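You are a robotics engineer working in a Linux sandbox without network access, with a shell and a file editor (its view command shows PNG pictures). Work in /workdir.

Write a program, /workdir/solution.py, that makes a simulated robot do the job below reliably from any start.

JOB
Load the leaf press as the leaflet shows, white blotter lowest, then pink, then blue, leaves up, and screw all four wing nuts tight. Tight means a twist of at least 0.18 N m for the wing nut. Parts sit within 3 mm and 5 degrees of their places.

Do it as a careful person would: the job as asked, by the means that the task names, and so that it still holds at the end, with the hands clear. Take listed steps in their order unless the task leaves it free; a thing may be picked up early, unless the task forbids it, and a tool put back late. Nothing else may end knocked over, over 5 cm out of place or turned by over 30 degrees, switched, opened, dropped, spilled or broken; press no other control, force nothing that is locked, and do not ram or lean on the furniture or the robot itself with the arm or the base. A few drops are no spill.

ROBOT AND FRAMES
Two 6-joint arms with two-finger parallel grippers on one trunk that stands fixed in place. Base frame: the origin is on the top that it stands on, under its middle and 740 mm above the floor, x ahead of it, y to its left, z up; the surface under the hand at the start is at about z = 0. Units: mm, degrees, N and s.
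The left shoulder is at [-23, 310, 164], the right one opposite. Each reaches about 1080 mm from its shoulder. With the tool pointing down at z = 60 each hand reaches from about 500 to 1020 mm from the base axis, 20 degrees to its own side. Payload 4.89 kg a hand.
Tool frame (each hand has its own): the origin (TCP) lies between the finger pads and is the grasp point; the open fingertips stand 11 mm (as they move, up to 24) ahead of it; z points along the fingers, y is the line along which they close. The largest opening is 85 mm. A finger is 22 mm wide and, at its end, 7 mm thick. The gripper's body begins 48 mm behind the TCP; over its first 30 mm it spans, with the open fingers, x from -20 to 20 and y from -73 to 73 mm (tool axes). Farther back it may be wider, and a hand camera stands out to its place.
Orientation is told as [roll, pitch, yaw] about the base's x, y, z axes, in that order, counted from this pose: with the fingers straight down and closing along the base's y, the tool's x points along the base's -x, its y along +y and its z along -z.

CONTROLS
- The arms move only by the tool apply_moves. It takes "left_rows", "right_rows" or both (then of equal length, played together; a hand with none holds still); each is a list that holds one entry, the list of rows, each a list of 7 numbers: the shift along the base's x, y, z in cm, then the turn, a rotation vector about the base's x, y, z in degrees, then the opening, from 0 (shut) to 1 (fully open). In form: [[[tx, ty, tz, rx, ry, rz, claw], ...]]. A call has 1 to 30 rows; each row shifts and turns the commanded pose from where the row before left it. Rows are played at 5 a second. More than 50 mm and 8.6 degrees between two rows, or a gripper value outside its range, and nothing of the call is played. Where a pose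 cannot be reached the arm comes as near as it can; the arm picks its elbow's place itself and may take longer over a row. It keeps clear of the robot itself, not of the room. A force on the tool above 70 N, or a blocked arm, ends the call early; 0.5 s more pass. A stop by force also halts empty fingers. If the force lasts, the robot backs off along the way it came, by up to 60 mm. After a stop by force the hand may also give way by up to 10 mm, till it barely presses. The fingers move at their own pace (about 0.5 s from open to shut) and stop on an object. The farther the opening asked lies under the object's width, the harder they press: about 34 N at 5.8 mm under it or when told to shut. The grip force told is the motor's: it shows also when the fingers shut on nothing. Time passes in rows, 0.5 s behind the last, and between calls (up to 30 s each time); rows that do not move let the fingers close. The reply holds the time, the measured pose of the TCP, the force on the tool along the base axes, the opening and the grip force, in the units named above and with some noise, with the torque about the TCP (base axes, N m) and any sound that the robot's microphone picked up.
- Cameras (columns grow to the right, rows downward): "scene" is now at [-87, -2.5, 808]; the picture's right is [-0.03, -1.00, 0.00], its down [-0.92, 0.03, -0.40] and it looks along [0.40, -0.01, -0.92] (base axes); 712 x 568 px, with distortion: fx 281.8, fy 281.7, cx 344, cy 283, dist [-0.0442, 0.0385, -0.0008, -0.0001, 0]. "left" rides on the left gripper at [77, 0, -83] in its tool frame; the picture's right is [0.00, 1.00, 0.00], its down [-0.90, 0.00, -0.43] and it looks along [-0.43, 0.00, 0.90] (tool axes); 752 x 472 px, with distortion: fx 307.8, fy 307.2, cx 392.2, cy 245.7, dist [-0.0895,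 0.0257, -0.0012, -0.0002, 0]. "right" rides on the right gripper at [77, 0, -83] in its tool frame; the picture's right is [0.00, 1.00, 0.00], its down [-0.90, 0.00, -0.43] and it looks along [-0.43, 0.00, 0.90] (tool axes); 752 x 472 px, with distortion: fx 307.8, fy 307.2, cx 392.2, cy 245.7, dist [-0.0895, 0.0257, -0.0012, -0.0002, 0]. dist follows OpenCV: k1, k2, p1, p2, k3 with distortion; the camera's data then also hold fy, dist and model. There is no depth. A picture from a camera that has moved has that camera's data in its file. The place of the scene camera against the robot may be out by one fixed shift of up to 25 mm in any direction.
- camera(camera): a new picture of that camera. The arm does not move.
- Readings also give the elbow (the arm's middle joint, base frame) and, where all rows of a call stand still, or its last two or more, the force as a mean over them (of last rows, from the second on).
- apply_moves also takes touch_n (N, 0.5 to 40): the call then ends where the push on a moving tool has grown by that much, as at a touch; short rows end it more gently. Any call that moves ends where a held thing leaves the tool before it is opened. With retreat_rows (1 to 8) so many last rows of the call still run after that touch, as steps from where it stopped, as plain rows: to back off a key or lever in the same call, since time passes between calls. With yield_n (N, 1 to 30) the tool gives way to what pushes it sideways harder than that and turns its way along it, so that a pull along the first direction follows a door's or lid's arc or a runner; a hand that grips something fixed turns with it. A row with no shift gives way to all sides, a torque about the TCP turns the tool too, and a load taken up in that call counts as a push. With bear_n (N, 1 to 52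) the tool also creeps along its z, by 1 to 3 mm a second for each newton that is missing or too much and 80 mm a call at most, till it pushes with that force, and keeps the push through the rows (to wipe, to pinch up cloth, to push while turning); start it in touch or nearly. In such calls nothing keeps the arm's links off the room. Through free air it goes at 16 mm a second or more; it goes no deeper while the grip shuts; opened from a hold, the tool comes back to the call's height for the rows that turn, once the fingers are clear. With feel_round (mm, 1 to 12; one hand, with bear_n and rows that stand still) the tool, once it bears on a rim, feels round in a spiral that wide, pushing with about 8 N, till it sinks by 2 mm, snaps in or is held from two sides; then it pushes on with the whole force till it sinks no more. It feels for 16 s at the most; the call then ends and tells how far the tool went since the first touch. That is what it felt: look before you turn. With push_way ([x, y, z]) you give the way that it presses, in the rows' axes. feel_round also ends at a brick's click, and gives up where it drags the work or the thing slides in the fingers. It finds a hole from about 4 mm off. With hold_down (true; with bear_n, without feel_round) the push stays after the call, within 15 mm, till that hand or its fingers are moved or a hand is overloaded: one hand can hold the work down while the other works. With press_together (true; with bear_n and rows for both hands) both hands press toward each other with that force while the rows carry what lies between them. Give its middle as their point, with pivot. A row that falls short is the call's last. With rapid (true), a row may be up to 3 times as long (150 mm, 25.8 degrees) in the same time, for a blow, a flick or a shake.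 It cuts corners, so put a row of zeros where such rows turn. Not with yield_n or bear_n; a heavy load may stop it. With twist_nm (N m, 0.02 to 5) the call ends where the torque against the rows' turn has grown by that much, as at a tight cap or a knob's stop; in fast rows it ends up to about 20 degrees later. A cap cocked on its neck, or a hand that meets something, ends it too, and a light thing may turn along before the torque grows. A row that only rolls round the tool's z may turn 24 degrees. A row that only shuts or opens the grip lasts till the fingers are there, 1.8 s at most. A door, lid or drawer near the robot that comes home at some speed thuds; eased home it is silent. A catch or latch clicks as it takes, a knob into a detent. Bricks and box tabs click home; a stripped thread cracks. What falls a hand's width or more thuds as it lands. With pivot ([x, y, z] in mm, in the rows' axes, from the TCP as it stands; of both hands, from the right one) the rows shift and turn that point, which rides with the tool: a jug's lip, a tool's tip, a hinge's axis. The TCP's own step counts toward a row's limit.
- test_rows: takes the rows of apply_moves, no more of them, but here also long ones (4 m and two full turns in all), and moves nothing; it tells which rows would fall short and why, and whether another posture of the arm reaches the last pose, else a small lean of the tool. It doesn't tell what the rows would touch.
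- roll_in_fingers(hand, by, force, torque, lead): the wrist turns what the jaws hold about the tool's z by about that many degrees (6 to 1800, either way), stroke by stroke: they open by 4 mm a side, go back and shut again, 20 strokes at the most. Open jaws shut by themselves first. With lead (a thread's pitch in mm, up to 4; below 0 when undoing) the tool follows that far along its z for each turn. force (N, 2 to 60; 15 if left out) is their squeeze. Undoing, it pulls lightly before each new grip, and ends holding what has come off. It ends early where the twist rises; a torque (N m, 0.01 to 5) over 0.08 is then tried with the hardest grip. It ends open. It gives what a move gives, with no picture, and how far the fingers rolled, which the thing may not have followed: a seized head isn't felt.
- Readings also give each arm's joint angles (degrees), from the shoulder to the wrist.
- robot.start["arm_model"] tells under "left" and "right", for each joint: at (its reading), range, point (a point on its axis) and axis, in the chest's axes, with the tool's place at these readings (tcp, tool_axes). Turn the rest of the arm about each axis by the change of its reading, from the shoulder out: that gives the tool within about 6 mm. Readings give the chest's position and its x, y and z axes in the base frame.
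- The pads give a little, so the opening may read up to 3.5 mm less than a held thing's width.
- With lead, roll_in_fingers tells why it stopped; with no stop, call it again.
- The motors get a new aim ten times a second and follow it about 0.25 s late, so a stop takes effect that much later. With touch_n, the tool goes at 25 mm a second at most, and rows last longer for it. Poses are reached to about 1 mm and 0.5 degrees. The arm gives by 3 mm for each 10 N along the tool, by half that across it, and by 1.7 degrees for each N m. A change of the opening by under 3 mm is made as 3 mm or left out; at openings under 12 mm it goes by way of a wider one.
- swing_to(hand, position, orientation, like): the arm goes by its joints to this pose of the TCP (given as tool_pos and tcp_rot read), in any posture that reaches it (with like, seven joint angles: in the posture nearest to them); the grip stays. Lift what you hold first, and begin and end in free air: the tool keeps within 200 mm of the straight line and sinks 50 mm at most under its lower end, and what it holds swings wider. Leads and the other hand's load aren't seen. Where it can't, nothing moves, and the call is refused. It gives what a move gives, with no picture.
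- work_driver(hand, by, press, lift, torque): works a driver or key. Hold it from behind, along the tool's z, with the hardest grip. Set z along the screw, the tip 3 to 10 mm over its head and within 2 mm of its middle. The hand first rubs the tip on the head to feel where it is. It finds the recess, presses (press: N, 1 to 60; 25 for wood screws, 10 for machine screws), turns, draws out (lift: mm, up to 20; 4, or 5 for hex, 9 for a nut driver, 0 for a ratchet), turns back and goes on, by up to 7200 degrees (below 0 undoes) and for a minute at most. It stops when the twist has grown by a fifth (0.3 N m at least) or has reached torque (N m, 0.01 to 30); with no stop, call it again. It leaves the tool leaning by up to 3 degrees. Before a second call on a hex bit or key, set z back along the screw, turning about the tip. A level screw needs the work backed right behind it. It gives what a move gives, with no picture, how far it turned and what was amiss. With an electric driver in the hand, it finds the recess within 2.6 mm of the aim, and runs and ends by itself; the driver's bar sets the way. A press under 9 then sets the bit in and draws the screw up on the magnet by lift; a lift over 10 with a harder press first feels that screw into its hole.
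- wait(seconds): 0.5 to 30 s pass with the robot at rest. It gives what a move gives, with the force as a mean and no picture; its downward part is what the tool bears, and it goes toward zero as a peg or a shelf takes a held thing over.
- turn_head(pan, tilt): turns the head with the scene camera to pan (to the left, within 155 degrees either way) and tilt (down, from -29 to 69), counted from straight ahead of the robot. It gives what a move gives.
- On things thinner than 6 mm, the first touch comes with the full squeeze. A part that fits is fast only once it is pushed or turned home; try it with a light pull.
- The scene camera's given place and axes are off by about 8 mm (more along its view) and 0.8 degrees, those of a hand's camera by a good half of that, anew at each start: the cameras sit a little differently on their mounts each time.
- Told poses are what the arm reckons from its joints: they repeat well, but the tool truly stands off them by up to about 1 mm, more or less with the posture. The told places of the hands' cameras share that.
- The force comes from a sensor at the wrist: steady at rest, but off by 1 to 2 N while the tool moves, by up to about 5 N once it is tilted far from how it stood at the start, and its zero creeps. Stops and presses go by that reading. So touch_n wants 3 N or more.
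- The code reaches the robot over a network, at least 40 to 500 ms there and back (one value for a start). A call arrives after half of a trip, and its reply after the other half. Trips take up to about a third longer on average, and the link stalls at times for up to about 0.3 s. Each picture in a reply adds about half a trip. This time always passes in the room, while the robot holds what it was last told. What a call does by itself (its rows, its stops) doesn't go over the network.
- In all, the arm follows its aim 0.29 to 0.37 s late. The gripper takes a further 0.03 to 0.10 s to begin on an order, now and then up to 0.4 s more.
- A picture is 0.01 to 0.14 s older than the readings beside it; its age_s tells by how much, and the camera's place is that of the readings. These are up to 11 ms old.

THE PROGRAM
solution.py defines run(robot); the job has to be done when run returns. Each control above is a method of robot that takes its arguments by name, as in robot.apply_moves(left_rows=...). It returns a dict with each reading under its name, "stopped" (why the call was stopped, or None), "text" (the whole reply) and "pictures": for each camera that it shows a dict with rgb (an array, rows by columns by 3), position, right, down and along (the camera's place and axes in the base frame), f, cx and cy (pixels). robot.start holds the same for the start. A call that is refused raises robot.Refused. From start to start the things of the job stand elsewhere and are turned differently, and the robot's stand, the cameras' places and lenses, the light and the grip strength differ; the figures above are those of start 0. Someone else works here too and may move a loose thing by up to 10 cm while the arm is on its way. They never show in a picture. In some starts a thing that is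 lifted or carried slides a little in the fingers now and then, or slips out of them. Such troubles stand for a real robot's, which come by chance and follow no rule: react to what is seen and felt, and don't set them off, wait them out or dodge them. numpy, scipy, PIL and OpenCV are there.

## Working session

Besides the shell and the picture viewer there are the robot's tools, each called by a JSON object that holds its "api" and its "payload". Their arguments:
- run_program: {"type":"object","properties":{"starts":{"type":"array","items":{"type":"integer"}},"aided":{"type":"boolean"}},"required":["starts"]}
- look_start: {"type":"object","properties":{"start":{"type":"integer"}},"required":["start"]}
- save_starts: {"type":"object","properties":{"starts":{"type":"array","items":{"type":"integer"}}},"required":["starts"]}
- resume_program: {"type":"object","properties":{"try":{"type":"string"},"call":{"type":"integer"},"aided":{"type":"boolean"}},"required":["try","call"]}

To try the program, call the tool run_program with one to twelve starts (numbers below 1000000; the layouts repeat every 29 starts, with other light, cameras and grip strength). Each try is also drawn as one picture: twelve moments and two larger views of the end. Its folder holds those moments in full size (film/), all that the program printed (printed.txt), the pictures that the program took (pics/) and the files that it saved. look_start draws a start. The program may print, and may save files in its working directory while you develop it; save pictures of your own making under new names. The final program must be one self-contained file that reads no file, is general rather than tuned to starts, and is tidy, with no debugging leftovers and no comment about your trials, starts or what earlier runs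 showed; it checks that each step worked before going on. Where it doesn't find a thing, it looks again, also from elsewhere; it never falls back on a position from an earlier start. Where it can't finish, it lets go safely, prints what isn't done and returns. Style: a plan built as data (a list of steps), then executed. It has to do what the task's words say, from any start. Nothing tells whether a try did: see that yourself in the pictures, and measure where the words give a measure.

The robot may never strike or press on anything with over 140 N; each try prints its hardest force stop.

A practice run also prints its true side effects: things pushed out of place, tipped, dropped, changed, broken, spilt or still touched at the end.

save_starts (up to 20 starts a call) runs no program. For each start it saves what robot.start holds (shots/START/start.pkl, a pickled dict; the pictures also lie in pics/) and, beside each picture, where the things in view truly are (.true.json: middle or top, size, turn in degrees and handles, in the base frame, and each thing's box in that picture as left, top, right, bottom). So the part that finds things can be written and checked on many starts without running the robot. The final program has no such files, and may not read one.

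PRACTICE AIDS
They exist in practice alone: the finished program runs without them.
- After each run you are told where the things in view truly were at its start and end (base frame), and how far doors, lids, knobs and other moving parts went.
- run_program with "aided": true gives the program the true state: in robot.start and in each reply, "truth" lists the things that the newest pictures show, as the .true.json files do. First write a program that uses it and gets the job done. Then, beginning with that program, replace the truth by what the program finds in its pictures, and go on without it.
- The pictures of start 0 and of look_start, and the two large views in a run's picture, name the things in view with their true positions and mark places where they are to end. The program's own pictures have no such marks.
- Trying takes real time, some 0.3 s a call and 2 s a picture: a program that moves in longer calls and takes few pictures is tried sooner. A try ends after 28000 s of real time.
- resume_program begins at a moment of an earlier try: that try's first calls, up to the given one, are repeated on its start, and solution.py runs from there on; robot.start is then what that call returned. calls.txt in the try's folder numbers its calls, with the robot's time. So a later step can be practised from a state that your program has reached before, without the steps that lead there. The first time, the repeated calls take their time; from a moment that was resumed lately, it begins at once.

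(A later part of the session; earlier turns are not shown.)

```bash
cd /workdir && cat src/70_skills.py src/80_plan.py
```

```text
# ------------------------------------------------------------------------------------ skills

ATTEMPTS = 12           # at one step of the plan
TOUCH = 3.5             # N
GIVE = 0.35             # mm by which the arm gives way to each N that it bears down with
SEARCH = [(0, 0), (0, 0), *circle(1.0, 0, 6)[[0, 3, 1, 4, 2, 5], :2], *circle(1.9, 0, 6)[[0, 3, 1, 4, 2, 5], 1::-1]]
NUT_SEAT = 58.0         # the height of the washers' tops


@dataclass(frozen=True)
class Turning:
    """How a nut is turned.  The push keeps the light press from spinning on the table."""
    push: float             # N
    twist: float            # N m; the stroke ends at this
    pace: float             # degrees in a row
    angle: float            # of a stroke


RUNNING, TIGHTENING = Turning(10.0, 0.14, 15.0, 180.0), Turning(28.0, 0.42, 3.0, 84.0)


class Worker:
    """Carries out the steps of the plan."""

    def __init__(self, robot, wanted):
        self.rig, self.bench = Rig(robot), Bench()
        self.planner, self.scout = Planner(self.rig, self.bench), Scout(self.rig, self.bench)
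        self.wanted = wanted        # how many parts there are of each kind
        self.overview = []          # pictures of the whole table

    def lower(self, arm, height, step, touch):
        """Lower the tool to a height in short rows, unless it meets something; tells how much is left."""
        goal = shift(z=height - arm.pose[2, 3]) @ arm.pose
        stopped = self.rig.play(arm, straight(arm.pose, goal, step), rest=1, touch_n=touch)
        if stopped: log('touch', (arm.pose[:3, 3] - goal[:3, 3]).round(2), arm.force)
        if not stopped and gap(arm.pose, goal)[0] > 2.5:
            why_short(self.rig, arm, goal)
            raise OutOfReach(f"the {arm.name} hand fell short")
        return arm.pose[2, 3] - height

    def rise(self, arm, height, step=5.0):
        self.rig.follow(arm, straight(arm.pose, shift(z=height) @ arm.pose, step), rest=0)

    def grip(self, arm, opening):
        self.rig.play(arm, [], opening, rest=1)

    @contextmanager
    def trying(self, arm, pose):
        """If what is done meanwhile fails, the planner is to keep the hand from that pose."""
        try:
            yield
        except Trouble:
            if not arm.has_lost():
                self.planner.refused.append((arm, pose))
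            raise

    # -- getting to know the table

    def find_press(self):
        self.overview = self.scout.sweep(*next(self.scout.sweeps))
        self.scout.find_press(self.overview)

    def calibrate_cameras(self):
        """Find where each hand's camera truly sits, from views of the press base and from its height as felt."""
        bench, scout = self.bench, self.scout
        for arm in sorted(self.rig.arms, key=lambda arm: arm.parking is not None):
            if not arm.calibrated:
                sightings = scout.sight_press(arm)
                scout.calibrate(arm, sightings, BASE_TOP, 1.0)
                height = self.feel_press(arm)
                scout.calibrate(arm, sightings, *((BASE_TOP, 0.5) if height is None else (height, 0.02)))
                arm.calibrated = True
                log('eye', arm.name, *[v.round(2) for v in between(np.eye(4), arm.eye)], desc(BASE, bench.press.pose))

    def find_parts(self):
        for picture in self.overview:
            self.bench.chart(picture)
        self.scout.take_stock(self.overview, self.wanted)
        log('found', {kind.name: self.bench.count(kind) - n for kind, n in self.wanted.items() if self.bench.count(kind) != n})

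    def feel_press(self, arm):
        """The height of the press base's top as the fingertips feel it, or None if the hand has no room there."""
        opening, boxes = 12.0, self.bench.boxes()
        poses = [self.bench.press.pose @ shift(x, y, BASE_TOP + 3 + tip_reach(opening)) @ pointing(yaw)
                 for x, y in ((0, 0), (0, 34), (0, -34), (84, 26), (84, -26), (-84, 26), (-84, -26)) for yaw in (0, 180)]
        costs = [self.planner.room_cost(arm, [shift(z=2) @ pose], opening, boxes, SAFE_GUARD) for pose in poses]
        if min(costs) == np.inf:
            return None
        pose = poses[np.argmin(np.ceil(np.divide(costs, 10)))]
        with self.trying(arm, pose):
            self.rig.travel(arm, shift(z=12) @ pose, opening)
        if self.lower(arm, pose[2, 3], 5, 4) > 1.5 or self.lower(arm, pose[2, 3] - 8, 0.6, 4) < 1.5:
            raise Trouble("the press base is not at the height that the pictures show")
        height = arm.pose[2, 3] - tip_reach(arm.opening)
        log('felt', height, arm.force, arm.opening)
        self.rise(arm, 10)
        return height

    # -- taking a part

    def choose(self, step):
        """A loose part for the step, and its next move."""
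        bench, kind = self.bench, step.kind
        for _ in range(2):
            for part in sorted(bench.of_kind(kind), key=lambda part: (not part.staged, gap(part.pose, bench.press.pose)[0])):
                while move := self.planner.next_move(part, step.seats()):
                    log('move', desc(kind, part.pose), move.hold.arm.name, move.hold.lean, move.hold.grounded, move.stops, "x" * (move.hold.grip is not kind.grips[0]))
                    if self.gets_to(move.hold.arm, part.pose @ move.hold.tool, move.hold.grip.width + SPARE_OPENING):
                        return part, move
                    log('vetoed')
            self.planner.refused.clear()
        for part in bench.of_kind(kind):
            bench.lose(part)
        raise Trouble(f"no {kind.name} was found that a hand can take")

    def gets_to(self, arm, pose, opening):
        """Make room for a hand, and ask the robot whether it can get to a pose."""
        with suppress(OutOfReach), self.trying(arm, pose):
            self.rig.make_room(arm, pose, opening)
            self.rig.way(arm, pose, opening)
            return True
        return False

    def measured(self, part, hold, pictures):
        """Measure the part in the pictures; gives the hold for where it really lies, if there is one."""
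        result = self.scout.refit(part, pictures)
        log('seen', len(pictures), desc(part.kind, result.pose), 'q %.2f s %.2f c %.2f' % (result.quality, result.shown, result.colour))
        if result.trust(0.5) < 0.55:
            self.bench.lose(part)
            raise Trouble(f"the {part.kind.name} is not where it was")
        part.pose = result.pose
        return self.planner.shaped(part, hold, self.bench.boxes(part), lenience=1.0)

    def approach(self, part, move, seats):
        """Bring the open hand over a part, looking at it on the way and from there; gives the move as it then is."""
        hold, arm, scout = move.hold, move.hold.arm, self.scout
        opening, pose = hold.grip.width + SPARE_OPENING, part.pose @ hold.tool
        picture = (scout.aside(arm, pose, part, opening, ((60, 60), (0, 70)))
                   or next(scout.views(arm, part.middle(), 200), None))
        if picture is None:
            raise OutOfReach(f"the {arm.name} camera has no view of the {part.kind.name}")
        if better := self.measured(part, hold, [picture]):
            pose = part.pose @ better.tool
        tips = apply(pose, fingertips(opening))[:, 2].min()
        self.rig.travel(arm, shift(z=max(part.outline()[:, 2].max() + 12, 30) - tips) @ pose, opening)
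        hold = self.measured(part, hold, [picture, scout.snap(arm)])
        return hold and self.planner.next_move(part, seats, move.stops, [hold])

    def pick(self, part, hold):
        arm, width, pose = hold.arm, hold.grip.width, part.pose @ hold.tool
        self.rig.settle(arm, shift(z=arm.pose[2, 3] - pose[2, 3]) @ pose)
        if self.lower(arm, pose[2, 3] + 2 * hold.grounded, 4, 5) > 2:
            raise Trouble(f"the fingers met something beside the {part.kind.name}")
        if hold.grounded:
            self.rig.play(arm, straight(arm.pose, shift(z=pose[2, 3] - 1.7 - arm.pose[2, 3]) @ arm.pose, 1), touch_n=20)
        self.grip(arm, width - part.kind.pinch)
        log('gripped', arm.opening, arm.squeeze, arm.force, (arm.pose[:3, 3] - pose[:3, 3]).round(2), hold.grounded)
        if arm.squeeze < 8 or arm.opening > width + 1.5:
            self.grip(arm, width + SPARE_OPENING)
            raise Trouble(f"the fingers did not close on the {part.kind.name}")
        arm.held = Part(part.kind, centred(inverse(arm.pose) @ part.pose, hold.grip), arm.opening, arm.pose)
        self.bench.take(part)
        self.rise(arm, 16, 4)

    # -- putting it down

    def let_go(self, arm):
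        part, arm.held = arm.held, None
        self.grip(arm, part.width + RELEASE_OPENING)
        self.rise(arm, 12, 4)

    def release_pose(self, arm, target):
        """Where the hand can let go of what it holds, as that sits in it now, to leave it at a target."""
        part, boxes = arm.held, self.bench.boxes()
        pose = target @ inverse(part.pose)
        drop = self.planner.release(part.width, pose, boxes)
        if drop > 10 or self.planner.room_cost(arm, [shift(z=drop + 2) @ pose], part.width + 2, boxes) == np.inf:
            raise OutOfReach(f"the {part.kind.name} cannot be put there as it sits in the hand")
        return shift(z=drop or -1.5) @ pose

    def set_down(self, arm, target):
        rig, part = self.rig, arm.held
        rig.travel(arm, shift(z=16) @ self.release_pose(arm, target))
        self.scout.measure_held(arm, self.scout.snap(arm))
        pose = self.release_pose(arm, target)
        rig.settle(arm, shift(z=16) @ pose)
        height = pose[2, 3]
        if self.lower(arm, height, 1.2, 4) > 4:
            self.lower(arm, height, 0.8, 6)
        self.bench.loose.append(Part(part.kind, part.kind.settled(target), staged=True))
        self.let_go(arm)

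    def line_up(self, arm, seat, offset):
        """Bring the held part over its seat, a little above its first rim; gives the tool's pose at the seat."""
        rig, bench, scout, part = self.rig, self.bench, self.scout, arm.held

        def goal():
            return shift(*offset) @ bench.press.pose @ seat @ inverse(part.pose)

        def look():
            side = 95 if part.kind.size[1] > 40 else 60
            return scout.aside(arm, goal(), bench.press, arm.asked, ((0, side), (40, side), (-30, side)))
        picture = look()
        if picture is not None and not scout.measure_press([picture], part):
            scout.find_press_again()
            picture = look()
        if picture is None:
            raise OutOfReach(f"the {arm.name} camera has no view of the press")
        scout.measure_held(arm, picture)
        self.release_pose(arm, bench.press.pose @ seat)
        over = shift(z=part.kind.rims[0] + 9 - seat[2, 3])
        rig.travel(arm, over @ goal())
        second = scout.snap(arm)
        scout.measure_held(arm, second, refine=part.kind is NUT)
        scout.measure_press([picture, second], part)
        self.release_pose(arm, bench.press.pose @ seat)
        rig.settle(arm, over @ goal())
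        if part.kind.size[0] < 20:
            rig.trim(arm, goal(), part.pose[:3, 3])
        log('lined', *between(over @ goal() @ part.pose, arm.pose @ part.pose))
        return goal()

    def sink(self, arm, seat, pose):
        """Lower the held part past its rims, slowly there, and to its seat; tells whether it got there."""
        part, level = arm.held, pose[2, 3] - seat[2, 3]
        drop = self.planner.release(part.width, pose, self.bench.boxes())
        for rim in [rim for rim in part.kind.rims if rim > seat[2, 3] + drop + 3]:
            if self.lower(arm, level + rim + 4, 3, TOUCH) > 1.6 or self.lower(arm, level + rim - 3.5, 0.6, TOUCH) > 1.6:
                break
            if part.kind is not STOP and self.scout.measure_held(arm, self.scout.snap(arm), refine=False):
                return False
        else:
            self.lower(arm, pose[2, 3] + (drop or -3), 1.2, TOUCH)
        left = arm.pose[2, 3] - pose[2, 3] - drop
        log('sunk', '%.1f drop %.1f' % (left, drop))
        if part.kind is STOP and left > part.kind.slack:       # it stands on the base, which tells how it sits in the hand
            part.pose = inverse(arm.pose) @ shift(z=level + BASE_TOP - arm.pose[2, 3]) @ arm.pose @ part.pose
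        return left <= part.kind.slack

    def insert(self, arm, seat):
        kind = arm.held.kind
        for offset in SEARCH:
            pose = self.line_up(arm, seat, offset)
            if self.sink(arm, seat, pose):
                self.let_go(arm)
                self.rise(arm, 40, 20)
                return
            self.rise(arm, pose[2, 3] + kind.rims[0] + 6 - seat[2, 3] - arm.pose[2, 3])
        raise Trouble(f"the {kind.name} does not go in")

    def inspect(self, arm, kind, seat):
        """Look whether a part that was let go sits in its seat; if it does not seem to, look where else it is."""
        bench, part = self.bench, Part(kind, self.bench.press.pose @ seat)
        result = fit([self.scout.snap(arm)], kind.look(seat), part.pose, (2, 2, 3, 2, 2, 2))
        log('placed', desc(kind, inverse(bench.press.pose) @ result.pose), 'q %.2f s %.2f c %.2f' % (result.quality, result.shown, result.colour))
        if result.trust() < 0.55 or not sits(kind, result.pose, part.pose):
            known = bench.count(kind)
            if self.scout.search_round(kind, known + 1, part.middle()):
                return
        bench.built.append(Part(kind, seat))

    def adopt(self, step):
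        """Count a loose part that has come to lie in the step's seat as built in."""
        bench = self.bench
        for part, seat in itertools.product(bench.of_kind(step.kind), step.seats()):
            if sits(step.kind, part.pose, bench.press.pose @ seat):
                bench.loose.remove(part)
                bench.built.append(Part(step.kind, seat))
                log('adopted')
                return

    def place(self, step):
        """Bring a part of the step's kind into its seat, by way of the table where one grasp cannot do it."""
        bench, kind = self.bench, step.kind
        for _ in range(8):
            if not step.is_built(bench) and (kind in bench.missed or not bench.of_kind(kind)):
                self.scout.search(kind, self.wanted[kind], bench.missed.pop(kind, None))
            if not step.is_built(bench):
                self.adopt(step)
            if step.is_built(bench):
                return
            part, move = self.choose(step)
            arm = move.hold.arm
            with self.trying(arm, part.pose @ move.hold.tool):
                move = self.approach(part, move, step.seats())
                if not move:
                    log('reconsider')
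                    continue
                self.pick(part, move.hold)
            with self.trying(arm, (np.eye(4) if move.stops else bench.press.pose) @ move.target @ move.hold.tool):
                (self.set_down if move.stops else self.insert)(arm, move.target)
            if not move.stops:
                self.inspect(arm, kind, move.target)
        raise Trouble(f"the {kind.name} does not stay in its seat")

    # -- the nuts

    def look_at_nut(self, arm, nut):
        """Measure the press and a nut on it; a nut that is gone from its stud is struck off."""
        bench, scout = self.bench, self.scout
        picture = scout.snap(arm)
        if not scout.measure_press([picture]):
            scout.find_press_again()
        elif scout.measure_nut(nut, picture, 0.5):
            return
        views = scout.views(arm, apply(bench.press.pose, nut.middle()), 170, 3)
        if not any(scout.measure_nut(nut, view, 0.1) for view in views):
            bench.built.remove(nut)
            bench.lose(nut.moved(bench.press.pose))
            raise Trouble("the wing nut is not on its stud")

    def go_to_nut(self, nut, angle, higher=0.0):
        """Bring an open hand round the wings of a nut; gives the hand, its pose and the angle that it can turn."""
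        arm, pose, angle = self.planner.stroke(nut, angle)
        if max(np.divide(gap(arm.pose, pose), (22, 20))) > 1 or abs(arm.asked - CLEAR_OF_WINGS) > 1:
            with self.trying(arm, pose):
                self.rig.travel(arm, shift(z=higher) @ pose, CLEAR_OF_WINGS)
        return arm, pose, angle

    def stroke(self, nut, turning, look):
        """Pinch a nut's wings and turn it, bearing down; tells how far it went before it resisted, or None."""
        rig = self.rig
        if look:
            self.look_at_nut(self.go_to_nut(nut, turning.angle, 16)[0], nut)
        arm, pose, angle = self.go_to_nut(nut, turning.angle)
        rig.settle(arm, pose)
        self.grip(arm, 0)
        if abs(arm.opening - WING_THICKNESS) > 1.8:
            self.grip(arm, CLEAR_OF_WINGS)
            raise Trouble("the fingers did not find the wings of the nut")
        rig.play(arm, [], rest=2, bear_n=turning.push)
        before = arm.joints[5]
        stopped = rig.play(arm, rolled(arm.pose, angle, turning.pace), rest=1, bear_n=turning.push, twist_nm=turning.twist)
        turned = abs(arm.joints[5] - before)
        log('stroke', '%.0f/%.0f' % (turned, angle), 'tip %.1f' % (arm.pose[2, 3] - tip_reach(arm.opening) - self.bench.press.pose[2, 3]), arm.opening, arm.force, arm.torque[2], bool(stopped), self.rig.reply.get('sound') or '')
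        nut.pose = shift(z=-PITCH * turned / 360) @ nut.pose @ turn(-Z * turned)
        if arm.force[2] > 2:
            rig.play(arm, [shift(z=GIVE * arm.force[2]) @ arm.pose])
        self.grip(arm, CLEAR_OF_WINGS)
        if stopped and "torque" in stopped:
            return turned
        if turned > 170:
            rig.follow(arm, rolled(arm.pose, -turned))
        return None

    def run_down(self, step):
        """Put a nut on its stud and turn it until it meets the washer."""
        self.place(step)
        nut = self.bench.built_at(NUT, step.place)
        resisted = None
        for count in range(30):
            resisted = self.stroke(nut, RUNNING, look=count % 4 == 0 or resisted is not None)
            if resisted is not None and nut.pose[2, 3] < NUT_SEAT + 1.5:
                return
        raise Trouble("the wing nut does not run down")

    def tighten(self, step):
        """Turn a nut that has been run down until a fresh stroke hardly moves it."""
        nut = self.bench.built_at(NUT, step.place)
        if nut is None:
            self.run_down(step)
            nut = self.bench.built_at(NUT, step.place)
        for _ in range(8):
            resisted = self.stroke(nut, TIGHTENING, look=True)
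            if resisted is not None and resisted < 30:
                return
        raise Trouble("the wing nut does not come tight")

    # -- when something has gone wrong

    def put_aside(self, arm):
        """Set what the hand holds down again, on the bare table or where it came from, leaning as it was taken."""
        bench, part = self.bench, arm.held.moved(arm.held.origin)
        points, middle = part.outline(), part.middle()
        back = shift(z=(bench.floor(points, bench.boxes()) - points[:, 2]).max()) @ part.pose
        level = shift(*-middle[:2], -points[:, 2].min()) @ part.pose
        spots = bench.clear_spots(np.hypot(*part.kind.size[:2]) / 2 + 18, middle)[:6]
        targets = [flat(*spot, yaw) @ level for spot in spots for yaw in (0, 90, -90, 180)]
        for target in [back, *targets] if part.kind.size[0] > 50 else [*targets, back]:
            with suppress(OutOfReach):
                return self.set_down(arm, target)
        self.rig.travel(arm, shift(z=20) @ arm.held.origin)
        self.lower(arm, arm.held.origin[2, 3], 1.2, TOUCH)
        bench.lose(part)
        self.let_go(arm)

    def recover(self):
        """Get the hands empty and clear of the table."""
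        for arm in self.rig.arms:
            if arm.has_lost():
                self.bench.lose(arm.held.moved(arm.pose))
                arm.held = None
            self.rig.lift(arm)
            if arm.held:
                self.put_aside(arm)

    def withdraw(self):
        for arm in self.rig.arms:
            self.rig.park(arm, arm.parking or PARK_PANS[0])

    def persist(self, action):
        """Do something, and after a mishap try it again; tells whether it was done."""
        for attempt in range(ATTEMPTS):
            try:
                if attempt:
                    self.recover()
                action(self)
                return True
            except (Trouble, self.rig.robot.Refused) as trouble:
                print(f"Trying again: {trouble}")
                log('TROUBLE', trouble)
        return False


def centred(pose, grip):
    """A part's pose in the tool once the fingers have closed on it: in their middle, and square to them."""
    axis = pose[:3, :3] @ (Z if grip.level else grip.axis)
    aligned = unit(axis * ((1, 0, 1) if grip.level else (0, 1, 0)))
    point = apply(pose, grip.height * Z)
    return shift(*point * (1, 0, 1)) @ turn(np.degrees(np.cross(axis, aligned))) @ shift(*-point) @ pose


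def sits(kind, pose, seat):
    """Whether a part that is seen in a pose is in its seat."""
    off = inverse(seat) @ pose
    return (np.hypot(*(off @ kind.middle)[:2, 3]) < 3 and abs(off[2, 3]) < 4 and tilt_of(off) < (4 if kind.size[0] > 50 else 9)
            and (kind.round or abs(yaw_of(off)) < (16 if kind is NUT else 4)))

# -------------------------------------------------------------------------------------- plan

@dataclass(frozen=True)
class Step:
    """One thing to do: a skill and, for a part, its kind and its seat in the press's frame."""
    skill: callable
    kind: Kind = None
    place: tuple = (0.0, 0.0)
    height: float = 0.0
    yaw: float = 0.0

    def __str__(self):
        verb = self.skill.__name__.replace("_", " ")
        return verb if self.kind is None else f"{verb}: {self.kind.name} at {self.place}, {self.height} mm up"

    def __call__(self, worker):
        self.skill(worker, *([self] if self.kind else []))

    def seats(self):
        turns = range(0, 360, 30) if self.kind.round or self.kind is NUT else (0, 180)
        return [flat(*self.place, self.height, self.yaw + more) for more in turns]

    def is_built(self, bench):
        return any(part.kind is self.kind and np.allclose(part.pose[:2, 3], self.place)
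                   and part.pose[2, 3] > self.height - (99 if self.kind is NUT else 1) for part in bench.built)


PLAN = [
    Step(Worker.find_press),
    Step(Worker.calibrate_cameras),
    Step(Worker.find_parts),
    *(Step(Worker.place, STOP, hole, 3) for hole in STOP_HOLES),
    Step(Worker.place, WHITE_BLOTTER, height=14),
    Step(Worker.place, CARD, height=17),
    Step(Worker.place, PINK_BLOTTER, height=21),
    Step(Worker.place, CARD, height=24),
    Step(Worker.place, BLUE_BLOTTER, height=28),
    Step(Worker.place, CARD, height=31),
    Step(Worker.place, PLATE, height=35),
    *(Step(Worker.place, BATTEN, (x, 0.0), 44, yaw=90) for x in (50.0, -50.0)),
    *(Step(Worker.place, WASHER, stud, 56) for stud in STUDS),
    *(Step(Worker.run_down, NUT, stud, 63) for stud in STUDS),
    *(Step(Worker.tighten, NUT, stud, 63) for stud in STUDS),
]


def run(robot):
    wanted = Counter(step.kind for step in PLAN if step.kind and step.skill is not Worker.tighten)
    worker = Worker(robot, wanted)
    left = list(itertools.dropwhile(worker.persist, PLAN))
    worker.persist(Worker.recover)
    worker.persist(Worker.withdraw)
    print("Not done:", *left, sep="\n  ") if left else print("The press is loaded and its wing nuts are tight.")
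```

```bash
cd /workdir && cat src/00_head.py src/10_arm.py src/20_motion.py
```

```text
"""Load the leaf press as the leaflet shows and screw its four wing nuts tight.

The job is the list PLAN at the end of this file.  Above it stand, in this order: geometry, the
arms' kinematics and clearance, motion, vision, and the skills that the plan's steps use.
Lengths are in mm and angles in degrees; a pose is a 4 x 4 matrix in the robot's base frame.
"""
import copy
import itertools
from collections import Counter
from contextlib import contextmanager, suppress
from dataclasses import dataclass, field, replace

import cv2
import numpy as np
from scipy import ndimage
from scipy.optimize import least_squares
from scipy.spatial.transform import Rotation


class Trouble(Exception):
    """Something did not work; the step may be tried again."""


# ---------------------------------------------------------------------------------- geometry

X, Y, Z = np.eye(3)
FINGERS_DOWN = np.diag([-1.0, 1.0, -1.0, 1.0])


def shift(x=0.0, y=0.0, z=0.0):
    pose = np.eye(4)
    pose[:3, 3] = x, y, z
    return pose


def turn(vector):
    """The pose that turns by a rotation vector."""
    pose = np.eye(4)
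    pose[:3, :3] = Rotation.from_rotvec(vector, degrees=True).as_matrix()
    return pose


def nudge(step):
    """The pose of a shift (three numbers) and a rotation vector (three more)."""
    return shift(*step[:3]) @ turn(step[3:6])


def flat(x, y, z, yaw):
    return shift(x, y, z) @ turn(Z * yaw)


def pointing(yaw, lean=0.0):
    """Tool axes that lean about the closing line; a lean over 0 has the camera on the upper side."""
    return turn(Z * yaw) @ turn(Y * lean) @ FINGERS_DOWN


def inverse(pose):
    return np.linalg.inv(pose)


def apply(pose, points):
    return np.asarray(points, float) @ pose[:3, :3].T + pose[:3, 3]


def between(start, end):
    """The shift and the rotation vector, in base axes, that lead from one pose to another."""
    spin = Rotation.from_matrix(end[:3, :3] @ start[:3, :3].T).as_rotvec(degrees=True)
    return end[:3, 3] - start[:3, 3], spin


def gap(start, end):
    """Distance and angle between two poses."""
    return tuple(np.linalg.norm(part) for part in between(start, end))


def yaw_of(pose):
    return np.degrees(np.arctan2(pose[1, 0], pose[0, 0]))


def tilt_of(pose):
    return np.degrees(np.arccos(np.clip(pose[2, 2], -1, 1)))


def wrap(angle, period=360.0):
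    return (angle + period / 2) % period - period / 2


def unit(vectors):
    return vectors / np.maximum(np.linalg.norm(vectors, axis=-1, keepdims=True), 1e-9)


def segment_distance(points, starts, ends):
    """Distances from points (..., n, 3) to segments (..., m, 3), as (..., n, m)."""
    along = (ends - starts)[..., None, :, :]
    offset = points[..., :, None, :] - starts[..., None, :, :]
    share = (offset * along).sum(-1) / np.maximum((along * along).sum(-1), 1e-9)
    return np.linalg.norm(offset - np.clip(share, 0, 1)[..., None] * along, axis=-1)


def box_distance(points, boxes):
    """Signed distance from points (..., 3) to the nearest of the boxes (middle pose, size)."""
    nearest = np.full(points.shape[:-1], 1e3)
    for middle, size in boxes:
        out = np.abs((points - middle[:3, 3]) @ middle[:3, :3]) - np.asarray(size) / 2
        nearest = np.minimum(nearest, np.linalg.norm(np.maximum(out, 0), axis=-1) + np.minimum(out.max(-1), 0))
    return nearest


# ------------------------------------------------------------------- kinematics and clearance

FULL_OPENING = 85.0
FINGER_WIDTH, FINGER_THICKNESS = 22.0, 7.5
CAMERA_BODY = (83.0, 0.0, -98.0)
GUARD, SAFE_GUARD = 10.0, 42.0      # the robot keeps a gap between its own links that lies between these
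TRAVEL_FLOOR = 78.0     # nothing on the table stands this high
MAST = [((0, 0, 0), (0, 0, 25), 45 + 12), ((60, 8, 94), (-70, 8, 94), 16), ((60, -8, 94), (-70, -8, 94), 16),
        ((0, 0, 30), (0, 0, 90), 32), ((0, 0, 100), (-100, 0, 810), 18)]
LEAFLET_FOOT, LEAFLET_SLOPE, LEAFLET_TOP, BACK_WALL = 535.0, 0.45, 280.0, 715.0


def tip_reach(opening):
    """How far the fingertips stand ahead of the TCP; they swing on links of 57.5 mm."""
    return np.sqrt(57.5 ** 2 - (opening / 2 - 5.5) ** 2) - 33.0


def fingertips(opening):
    """Tool-frame points on the ends of the fingers."""
    return np.array([(x, sign * (opening / 2 + y), tip_reach(opening)) for sign in (-1, 1)
                     for x in np.linspace(-0.5, 0.5, 4) * FINGER_WIDTH for y in (0, FINGER_THICKNESS)])


def hand_balls(opening):
    """Balls (tool-frame middle, radius) that cover the gripper and its camera."""
    tip, side = tip_reach(opening), opening / 2
    balls = [((0, 0, z), 39) for z in (-200, -170, -140, -112)]
    balls += [((0, y, -68), 21) for y in (-52, -26, 0, 26, 52)]
    balls += [(CAMERA_BODY, 21), ((55, 0, -108), 12), ((-44, 0, -96), 19), ((-44, 0, -116), 19)]
    for sign, x in itertools.product((-1, 1), (-1, 1)):
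        balls += [((7.2 * x, sign * (side + 3.8), tip - back), 3.8) for back in (3.8, 10, 17)]
        balls += [((5 * x, sign * (side + 7), tip - back), 7) for back in (19, 30, 41)]
        balls += [((7 * x, sign * (side + 18), tip - 54), 13)]
    return np.array([middle for middle, _ in balls], float), np.array([radius for _, radius in balls], float)


class Arm:
    """One arm: its latest readings, its kinematics and the shape of its links.

    Joint vectors hold the six joints that move: pan, shoulder, elbow and three at the wrist.
    """
    MOVING = [0, 1, 3, 4, 5, 6]

    def __init__(self, name, start):
        model = start["arm_model"][name]
        point, axis = np.array(model["point"], float), np.array(model["axis"], float)
        self.name = name
        self.side = np.sign(axis[0, 2])
        self.root = point[0] + start["chest position"]
        self.limits = np.array(model["range"], float)[self.MOVING]
        across = self.side * axis[1]
        self.shoulder_out = (point[1] - point[0]) @ across
        self.wrist_out = (point[5] - point[0]) @ across
        self.upper, self.fore = (np.linalg.norm(np.cross(point[j] - point[i], across)) for i, j in ((1, 3), (3, 4)))
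        self.knuckle = abs((point[6] - point[5]) @ axis[5])
        self.hand = abs((model["tcp"] - point[5]) @ axis[6])
        self.eye = np.eye(4)        # the camera's true pose in its told one
        self.grey = None            # the table's tint in this camera
        self.calibrated = False
        self.read(start)
        self.asked = self.opening
        self.held = None
        self.parking = None

    def read(self, reply):
        def told(key):
            return np.array(reply[f"{self.name}_{key}"], float)
        self.pose = shift(*told("tool_pos")) @ FINGERS_DOWN
        self.pose[:3, :3] = Rotation.from_euler("xyz", told("tcp_rot"), degrees=True).as_matrix() @ self.pose[:3, :3]
        self.joints = told("joint angles")[self.MOVING]
        self.force, self.torque = told("wrist_force"), told("wrist_torque")
        self.opening, self.squeeze = float(told("grip_width")), float(told("grip_force"))

    def load(self):
        """Tool-frame points of what the hand holds."""
        return None if self.held is None else self.held.outline()

    def has_lost(self):
        """Whether the fingers have closed farther than what they held would let them."""
        return self.held is not None and self.opening < self.held.width - 2.5

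    def chain(self, joints):
        """Tool poses and link capsules (start, end, radius) for joint vectors (n, 6)."""
        pan, lift, elbow, pitch, swing, roll = np.radians(np.atleast_2d(joints)).T[..., None]
        ahead = np.cos(self.side * pan) * X + np.sin(self.side * pan) * Y
        out = self.side * np.cross(Z, ahead)

        def ray(angle):
            return np.sin(angle) * ahead + np.cos(angle) * Z
        root = self.root + 0 * ahead
        bend = root + self.upper * ray(lift)
        wrist = bend + self.fore * ray(lift + elbow)
        knuckle = ray(lift + elbow - pitch + np.pi / 2)
        neck = wrist + self.wrist_out * out + self.knuckle * knuckle
        z = np.cos(swing) * out + np.sin(swing) * ray(lift + elbow - pitch + np.pi)
        x = -np.cos(roll) * knuckle - np.sin(self.side * roll) * np.cross(z, knuckle)
        poses = np.tile(np.eye(4), (len(z), 1, 1))
        poses[:, :3] = np.stack([x, np.cross(z, x), z, neck + self.hand * z], -1)
        shoulder = root + self.shoulder_out * out
        links = [(root * (1, 1, 0), root * (1, 1, 0) + 30 * Z, 75), (root - 100 * Z, root + 20 * Z, 60),
                 (root + 38 * out, root + 158 * out, 60), (shoulder, shoulder + 400 * ray(lift), 50),
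                 (bend + 27 * out, bend + 147 * out, 55), (bend + 7 * out, wrist + 7 * out, 38),
                 (wrist - 13 * out, wrist + 127 * out, 48), (neck - 110 * knuckle, neck + 10 * knuckle, 46),
                 (neck - 20 * z, neck + 130 * z, 40)]
        return poses, links

    def solve(self, pose):
        """The joints that give a tool pose, in the elbow-up posture, or None."""
        x, z = pose[:3, 0], pose[:3, 2]
        neck = pose[:3, 3] - self.hand * z - self.root
        radius = np.hypot(neck[0], neck[1])
        if radius < self.wrist_out + 10:
            return None
        bearing = np.arctan2(neck[1], neck[0]) - self.side * np.arcsin(self.wrist_out / radius)
        ahead = np.array([np.cos(bearing), np.sin(bearing), 0])
        swing = np.arccos(np.clip(self.side * (z[1] * ahead[0] - z[0] * ahead[1]), -1, 1))
        slope = np.arctan2(-z[2], z @ ahead)
        knuckle = np.sin(slope) * ahead + np.cos(slope) * Z
        wrist = neck - self.knuckle * knuckle
        joints = self.fold(self.side * bearing, wrist @ ahead, wrist[2], slope, swing,
                           self.side * np.arctan2(np.cross(x, knuckle) @ z, -x @ knuckle))
        joints[0] = wrap(joints[0])
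        inside = np.all((joints > self.limits[:, 0] + 2) & (joints < self.limits[:, 1] - 2))
        return joints if inside and joints[2] > 10 and 12 < joints[4] < 168 else None

    def fold(self, pan, reach, height, slope, swing, roll):
        """Joints from the wrist's place in the arm's plane and the hand's angles (in radians)."""
        cosine = np.clip((reach ** 2 + height ** 2 - self.upper ** 2 - self.fore ** 2)
                         / (2 * self.upper * self.fore), -1, 1)
        elbow = np.arccos(cosine)
        lift = np.arctan2(reach, height) - np.arctan2(self.fore * np.sin(elbow), self.upper + self.fore * cosine)
        return np.degrees(np.stack([pan, lift, elbow, lift + elbow + np.pi / 2 - slope, swing, roll], -1))

    def to_course(self, joints):
        """Coordinates in which a straight line is a level arc round the arm's foot."""
        pan, lift, elbow, pitch, swing, roll = np.radians(joints)
        slope = lift + elbow - pitch + np.pi / 2
        reach = self.upper * np.sin(lift) + self.fore * np.sin(lift + elbow)
        return np.array([pan, reach, self.chain(joints)[0][0, 2, 3], slope, swing, roll])

    def from_course(self, course):
        pan, reach, height, slope, swing, roll = np.transpose(course)
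        height = height - self.root[2] + self.hand * np.sin(swing) * np.sin(slope) - self.knuckle * np.cos(slope)
        return self.fold(pan, reach, height, slope, swing, roll)

    def balls(self, joints, opening):
        """Balls that cover all that moves: middles (n, m, 3), radii, and the link of each."""
        poses, links = self.chain(joints)
        middles, radii, owners = [], [], []
        for index, count in ((2, 3), (3, 8), (4, 3), (5, 9), (6, 4), (7, 4), (8, 2)):
            start, end, radius = links[index]
            for share in np.linspace(0, 1 if index < 8 else 0.3, count):
                middles.append(start + share * (end - start))
                radii.append(radius)
                owners.append(index)
        points, sizes = hand_balls(opening)
        hand = np.einsum("nij,mj->nmi", poses[:, :3, :3], points) + poses[:, None, :3, 3]
        return (np.concatenate([np.stack(middles, 1), hand], 1), np.concatenate([radii, sizes]),
                np.array(owners + [9] * len(sizes)), poses, links)

    def capsules(self, joints):
        """The whole arm at one joint vector as an obstacle: starts, ends, radii."""
        poses, links = self.chain(joints)
        parts = [(start[0], end[0], radius) for start, end, radius in links]
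        parts += [(*apply(poses[0], ends), radius) for ends, radius in (
            ([(0, -55, -68), (0, 55, -68)], 22), ([(0, -50, -60), (0, -47, 5)], 14),
            ([(0, 50, -60), (0, 47, 5)], 14), ([(-45, 0, -105), CAMERA_BODY], 21))]
        return [np.array(column, float) for column in zip(*parts)]

    def clearance(self, joints, opening, other, boxes=(), load=None, guard=GUARD):
        """Free room, at each joint vector, towards the robot itself and towards the room.

        other: the other arm's capsules, if it counts.  load: tool-frame points of what the hand holds.
        """
        middles, radii, owners, poses, links = self.balls(joints, opening)
        if load is not None:
            carried = np.einsum("nij,mj->nmi", poses[:, :3, :3], load) + poses[:, None, :3, 3]
            middles = np.concatenate([middles, carried], 1)
            radii = np.concatenate([radii, np.zeros(len(load))])
            owners = np.concatenate([owners, np.full(len(load), 9)])
        coarse = (radii > 3.9) | (radii == 0)
        outer = coarse & (owners >= 6)

        def room_to(chosen, starts, ends, sizes):
            return (segment_distance(middles[:, chosen], starts, ends) - sizes - radii[chosen, None]).min((1, 2))
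        starts, ends = (np.stack([link[i] for link in links[:4]], 1) for i in (0, 1))
        own = np.minimum.reduce([
            room_to(outer, starts, ends, np.array([link[2] for link in links[:4]])) - guard,
            room_to(coarse, *other) - guard if other else np.full(len(poses), 1e3),
            room_to(coarse, *(np.array(column, float) for column in zip(*MAST))) - max(5, guard - 20)])
        behind = (LEAFLET_FOOT + LEAFLET_SLOPE * middles[..., 2] - middles[..., 0]) / np.hypot(1, LEAFLET_SLOPE)
        before = np.minimum(np.maximum(behind, middles[..., 2] - LEAFLET_TOP), BACK_WALL - middles[..., 0])
        own = np.minimum(own, (before - radii).min(1))
        low = owners >= 5
        free = np.minimum(middles[:, low, 2], box_distance(middles[:, low], boxes)) - radii[low]
        return own, free, radii[low]


# ------------------------------------------------------------------------------------ motion

ROW_SHIFT, ROW_TURN, ROW_ROLL, CALL_ROWS = 42.0, 8.0, 22.0, 30
PARK_PANS = (100, 135, 165, 70)


class OutOfReach(Trouble):
    """The arm cannot get to a pose."""


def straight(start, end, step=ROW_SHIFT, angle=ROW_TURN):
    """Poses from one pose (left out) to another."""
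    move, spin = between(start, end)
    count = int(max(1, np.ceil(np.linalg.norm(move) / step), np.ceil(np.linalg.norm(spin) / angle)))
    poses = []
    for share in np.arange(1, count + 1) / count:
        pose = turn(spin * share) @ start
        pose[:3, 3] = start[:3, 3] + move * share
        poses.append(pose)
    return poses


def thinned(start, poses, step=ROW_SHIFT, angle=ROW_TURN):
    """The fewest of these closely spaced poses that keep each row within its limits."""
    kept = [start]
    for pose, following in zip(poses, poses[1:]):
        distance, degrees = gap(kept[-1], following)
        if distance > step or degrees > angle:
            kept.append(pose)
    return kept[1:] + list(poses[-1:])


def rolled(start, angle, step=ROW_ROLL):
    """Poses that roll the tool about its own axis; with the fingers down, an angle over 0 is clockwise."""
    return [start @ turn(Z * part) for part in np.linspace(0, angle, int(np.ceil(abs(angle) / step)) + 1)[1:]]


def rows_of(start, poses, opening):
    claw = float(np.clip(opening / FULL_OPENING, 0, 1))
    steps = [between(a, b) for a, b in zip([start] + poses, poses)]
    return [[*map(float, move / 10), *map(float, spin), claw] for move, spin in steps]


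class Rig:
    """The robot: moves its arms along clear ways and takes its pictures."""

    def __init__(self, robot):
        self.robot = robot
        self.arms = [Arm(name, robot.start) for name in ("left", "right")]
        self.reply = robot.start

    def other(self, arm):
        return self.arms[arm is self.arms[0]]

    def note(self, reply):
        self.reply = reply
        for arm in self.arms:
            arm.read(reply)
        return reply["stopped"]

    def play(self, arm, poses, opening=None, rest=0, **options):
        """Play poses as rows, then rest for some; tells why the robot stopped early, or None."""
        arm.asked = arm.asked if opening is None else opening
        poses = list(poses) or [arm.pose]
        rows = rows_of(arm.pose, poses + poses[-1:] * rest, arm.asked)
        for first in range(0, len(rows), CALL_ROWS):
            stopped = self.note(self.robot.apply_moves(
                **{arm.name + "_rows": [rows[first:first + CALL_ROWS]]}, **options))
            if stopped and 'as was asked' not in stopped: log('stopped:', stopped[:120], arm.opening, arm.squeeze)
            if arm.has_lost():
                raise Trouble(f"the {arm.held.kind.name} slipped out of the {arm.name} hand")
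            if stopped:
                return stopped
        return None

    def follow(self, arm, poses, opening=None, rest=1, **options):
        """Play poses that should meet nothing."""
        stopped = self.play(arm, poses, opening, rest, **options)
        if not stopped and poses and 3 < gap(arm.pose, poses[-1])[0] < 12:    # it was still pressing at first
            stopped = self.play(arm, straight(arm.pose, poses[-1]), rest=1)
        if stopped:
            raise Trouble(f"the {arm.name} hand was {stopped}")
        distance, degrees = gap(arm.pose, poses[-1]) if poses else (0, 0)
        if distance > 3 or degrees > 2:
            why_short(self, arm, poses[-1])
            raise OutOfReach(f"the {arm.name} hand fell short")

    # -- finding ways

    def lifted(self, arm, pose, opening, load=None):
        """The pose straight above from which the hand can travel over everything on the table."""
        points, radii = hand_balls(opening)
        lowest = (apply(pose, points)[:, 2] - radii).min()
        if load is not None:
            lowest = min(lowest, apply(pose, load)[:, 2].min())
        return shift(z=max(0.0, TRAVEL_FLOOR + 4 - lowest)) @ pose

    def routes(self, arm, start, end, opening):
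        """Lists of closely spaced poses from one joint vector to another, clear of robot and room."""
        other, load = self.other(arm).capsules(self.other(arm).joints), arm.load()

        def room(joints):
            own, free, _ = arm.clearance(joints, opening, other, load=load)
            return own, free.min(1) - TRAVEL_FLOOR
        own, free = room(np.array([start, end]))
        needed = np.minimum(own - 1, 27), np.minimum(free - 1, 0)
        first, last = arm.to_course(start), arm.to_course(end)
        scale = np.array([700, 1, 1, 320, 320, 300])

        def attempt(corners):
            line = np.concatenate([np.linspace(a, b, int(np.linalg.norm((b - a) * scale) / 8) + 2)[1:]
                                   for a, b in zip(corners, corners[1:])])
            joints = arm.from_course(line)
            if np.any(joints < arm.limits[:, 0] + 1) or np.any(joints > arm.limits[:, 1] - 1) or joints[:, 2].min() < 8:
                return None
            spaced = np.arange(0, len(joints), 2)
            for have, (at_start, at_end) in zip(room(joints[spaced]), needed):
                if np.any(have < min(at_start, at_end)):
                    return None
            return list(arm.chain(joints)[0])

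        def detours():
            yield []
            for more, rise in sorted(itertools.product((0, 60, -60, 130, -130, 220), (0, 60, 140, 260)),
                                     key=lambda pair: abs(pair[0]) + pair[1]):
                reach = min(first[1], last[1]) + more
                yield [np.array([c[0], reach, c[2] + rise, *c[3:]]) for c in (first, last)]
            chance = np.random.default_rng(0)
            for attempt_number in range(150):
                shares = np.sort(chance.uniform(0, 1, 1 + attempt_number % 2))
                yield [first + share * (last - first) + chance.normal(0, 1, 6) * (0.25, 110, 0, 0.3, 0.3, 0.6)
                       + (0, 30, chance.uniform(0, 280), 0, 0, 0) for share in shares]
        return filter(None, (attempt([first, *vias, last]) for vias in detours()))

    def agrees(self, arm, poses):
        """Ask the robot whether it can take a hand through these poses."""
        rows = rows_of(arm.pose, poses[::-len(poses) // CALL_ROWS][::-1], arm.asked)
        return "fall short" not in self.robot.test_rows(**{arm.name + "_rows": [rows]})["text"]

    def way(self, arm, pose, opening):
        """Poses that take a hand up, over and down again to a pose."""
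        opening = max(opening, arm.opening)
        above = [self.lifted(arm, place, opening, arm.load()) for place in (arm.pose, pose)]
        start, end = map(arm.solve, above)
        goal = arm.solve(pose)
        if goal is None or arm.clearance(goal, opening, None)[1].min() < 0:
            end = None
        if start is None or gap(arm.pose, above[0])[0] < 1:
            start, above[0] = arm.joints, arm.pose
        for over in itertools.islice([] if end is None else self.routes(arm, start, end, opening), 4):
            poses = [arm.pose]
            for leg in (straight(arm.pose, above[0], 10), over, straight(above[1], pose, 10)):
                if any(gap(poses[-1], step)[0] > 0.5 or gap(poses[-1], step)[1] > 0.3 for step in leg):
                    poses += thinned(poses[-1], leg) + leg[-1:]
            if self.agrees(arm, poses):
                return poses[1:-1]
        raise OutOfReach(f"there is no clear way for the {arm.name} hand")

    def travel(self, arm, pose, opening=None, rest=2):
        """Take the hand to a pose by way of the travelling height, with the other arm out of the way."""
        opening = arm.asked if opening is None else opening
        self.make_room(arm, pose, opening)
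        self.cross(arm, pose, opening, rest)

    def lift(self, arm):
        """Raise the hand to the travelling height."""
        above = self.lifted(arm, arm.pose, arm.opening, arm.load())
        if gap(arm.pose, above)[0] > 8:
            self.follow(arm, straight(arm.pose, above, 25), rest=0)

    def cross(self, arm, pose, opening, rest):
        if abs(opening - arm.asked) > 2:
            self.lift(arm)
        self.follow(arm, self.way(arm, pose, opening), opening, rest)

    def settle(self, arm, pose):
        """Mend what is left of a move.  The arm goes in steps of 1 mm and half a degree, so by whole steps."""
        for _ in range(3):
            move, spin = (size * np.rint(left / size) * (np.abs(left) > 0.62 * size)
                          for left, size in zip(between(arm.pose, pose), (1.0, 0.5)))
            if not move.any() and not spin.any():
                break
            goal = turn(spin) @ arm.pose
            goal[:3, 3] = arm.pose[:3, 3] + move
            self.follow(arm, straight(arm.pose, goal, 10, 4))

    def trim(self, arm, pose, point):
        """Lean the hand a little, so that a point of the tool's frame lies right over its place in that pose."""
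        now = apply(arm.pose, point)
        lever, miss = now - arm.pose[:3, 3], (apply(pose, point) - now) * (1, 1, 0)
        spin = np.clip(np.rint(2 * np.degrees(np.cross(lever, miss)) / (lever @ lever)) / 2, -1, 1) * (1, 1, 0)
        if spin.any():
            goal = turn(spin) @ arm.pose
            goal[:3, 3] = arm.pose[:3, 3]
            self.follow(arm, [goal])

    # -- keeping the idle arm out of the way

    @staticmethod
    def parked(arm, pan):
        return arm.from_course([np.radians(-pan), 300.0, 300.0, np.pi / 2, np.pi / 2, 0.0])

    def best_parking(self, arm, joints, opening, guard=GUARD):
        """The other arm's parking angle that leaves room for these joints, and that room."""
        other = self.other(arm)
        pans = sorted(PARK_PANS, key=lambda pan: pan != other.parking)
        if np.linalg.norm(arm.chain(joints)[0][:, :2, 3] - other.root[:2], axis=1).min() > 520:
            pans = pans[:1]
        rooms = [arm.clearance(joints, opening, other.capsules(self.parked(other, pan)), guard=guard)[0].min()
                 for pan in pans]
        return next((pan, room) for pan, room in zip(pans, rooms) if room >= min(max(rooms), 50 - guard) - 3)

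    def make_room(self, arm, pose, opening):
        joints = [arm.solve(place) for place in (pose, self.lifted(arm, pose, opening))]
        if any(q is None for q in joints):
            raise OutOfReach(f"out of the {arm.name} hand's reach")
        self.park(self.other(arm), self.best_parking(arm, np.array(joints), opening)[0])
        arm.parking = None

    def park(self, arm, pan=PARK_PANS[0]):
        if arm.parking != pan:
            joints = self.parked(arm, pan)
            joints[5] = np.clip(arm.joints[5], -60, 60)
            self.cross(arm, arm.chain(joints)[0][0], arm.asked, 0)
            arm.parking = pan
```

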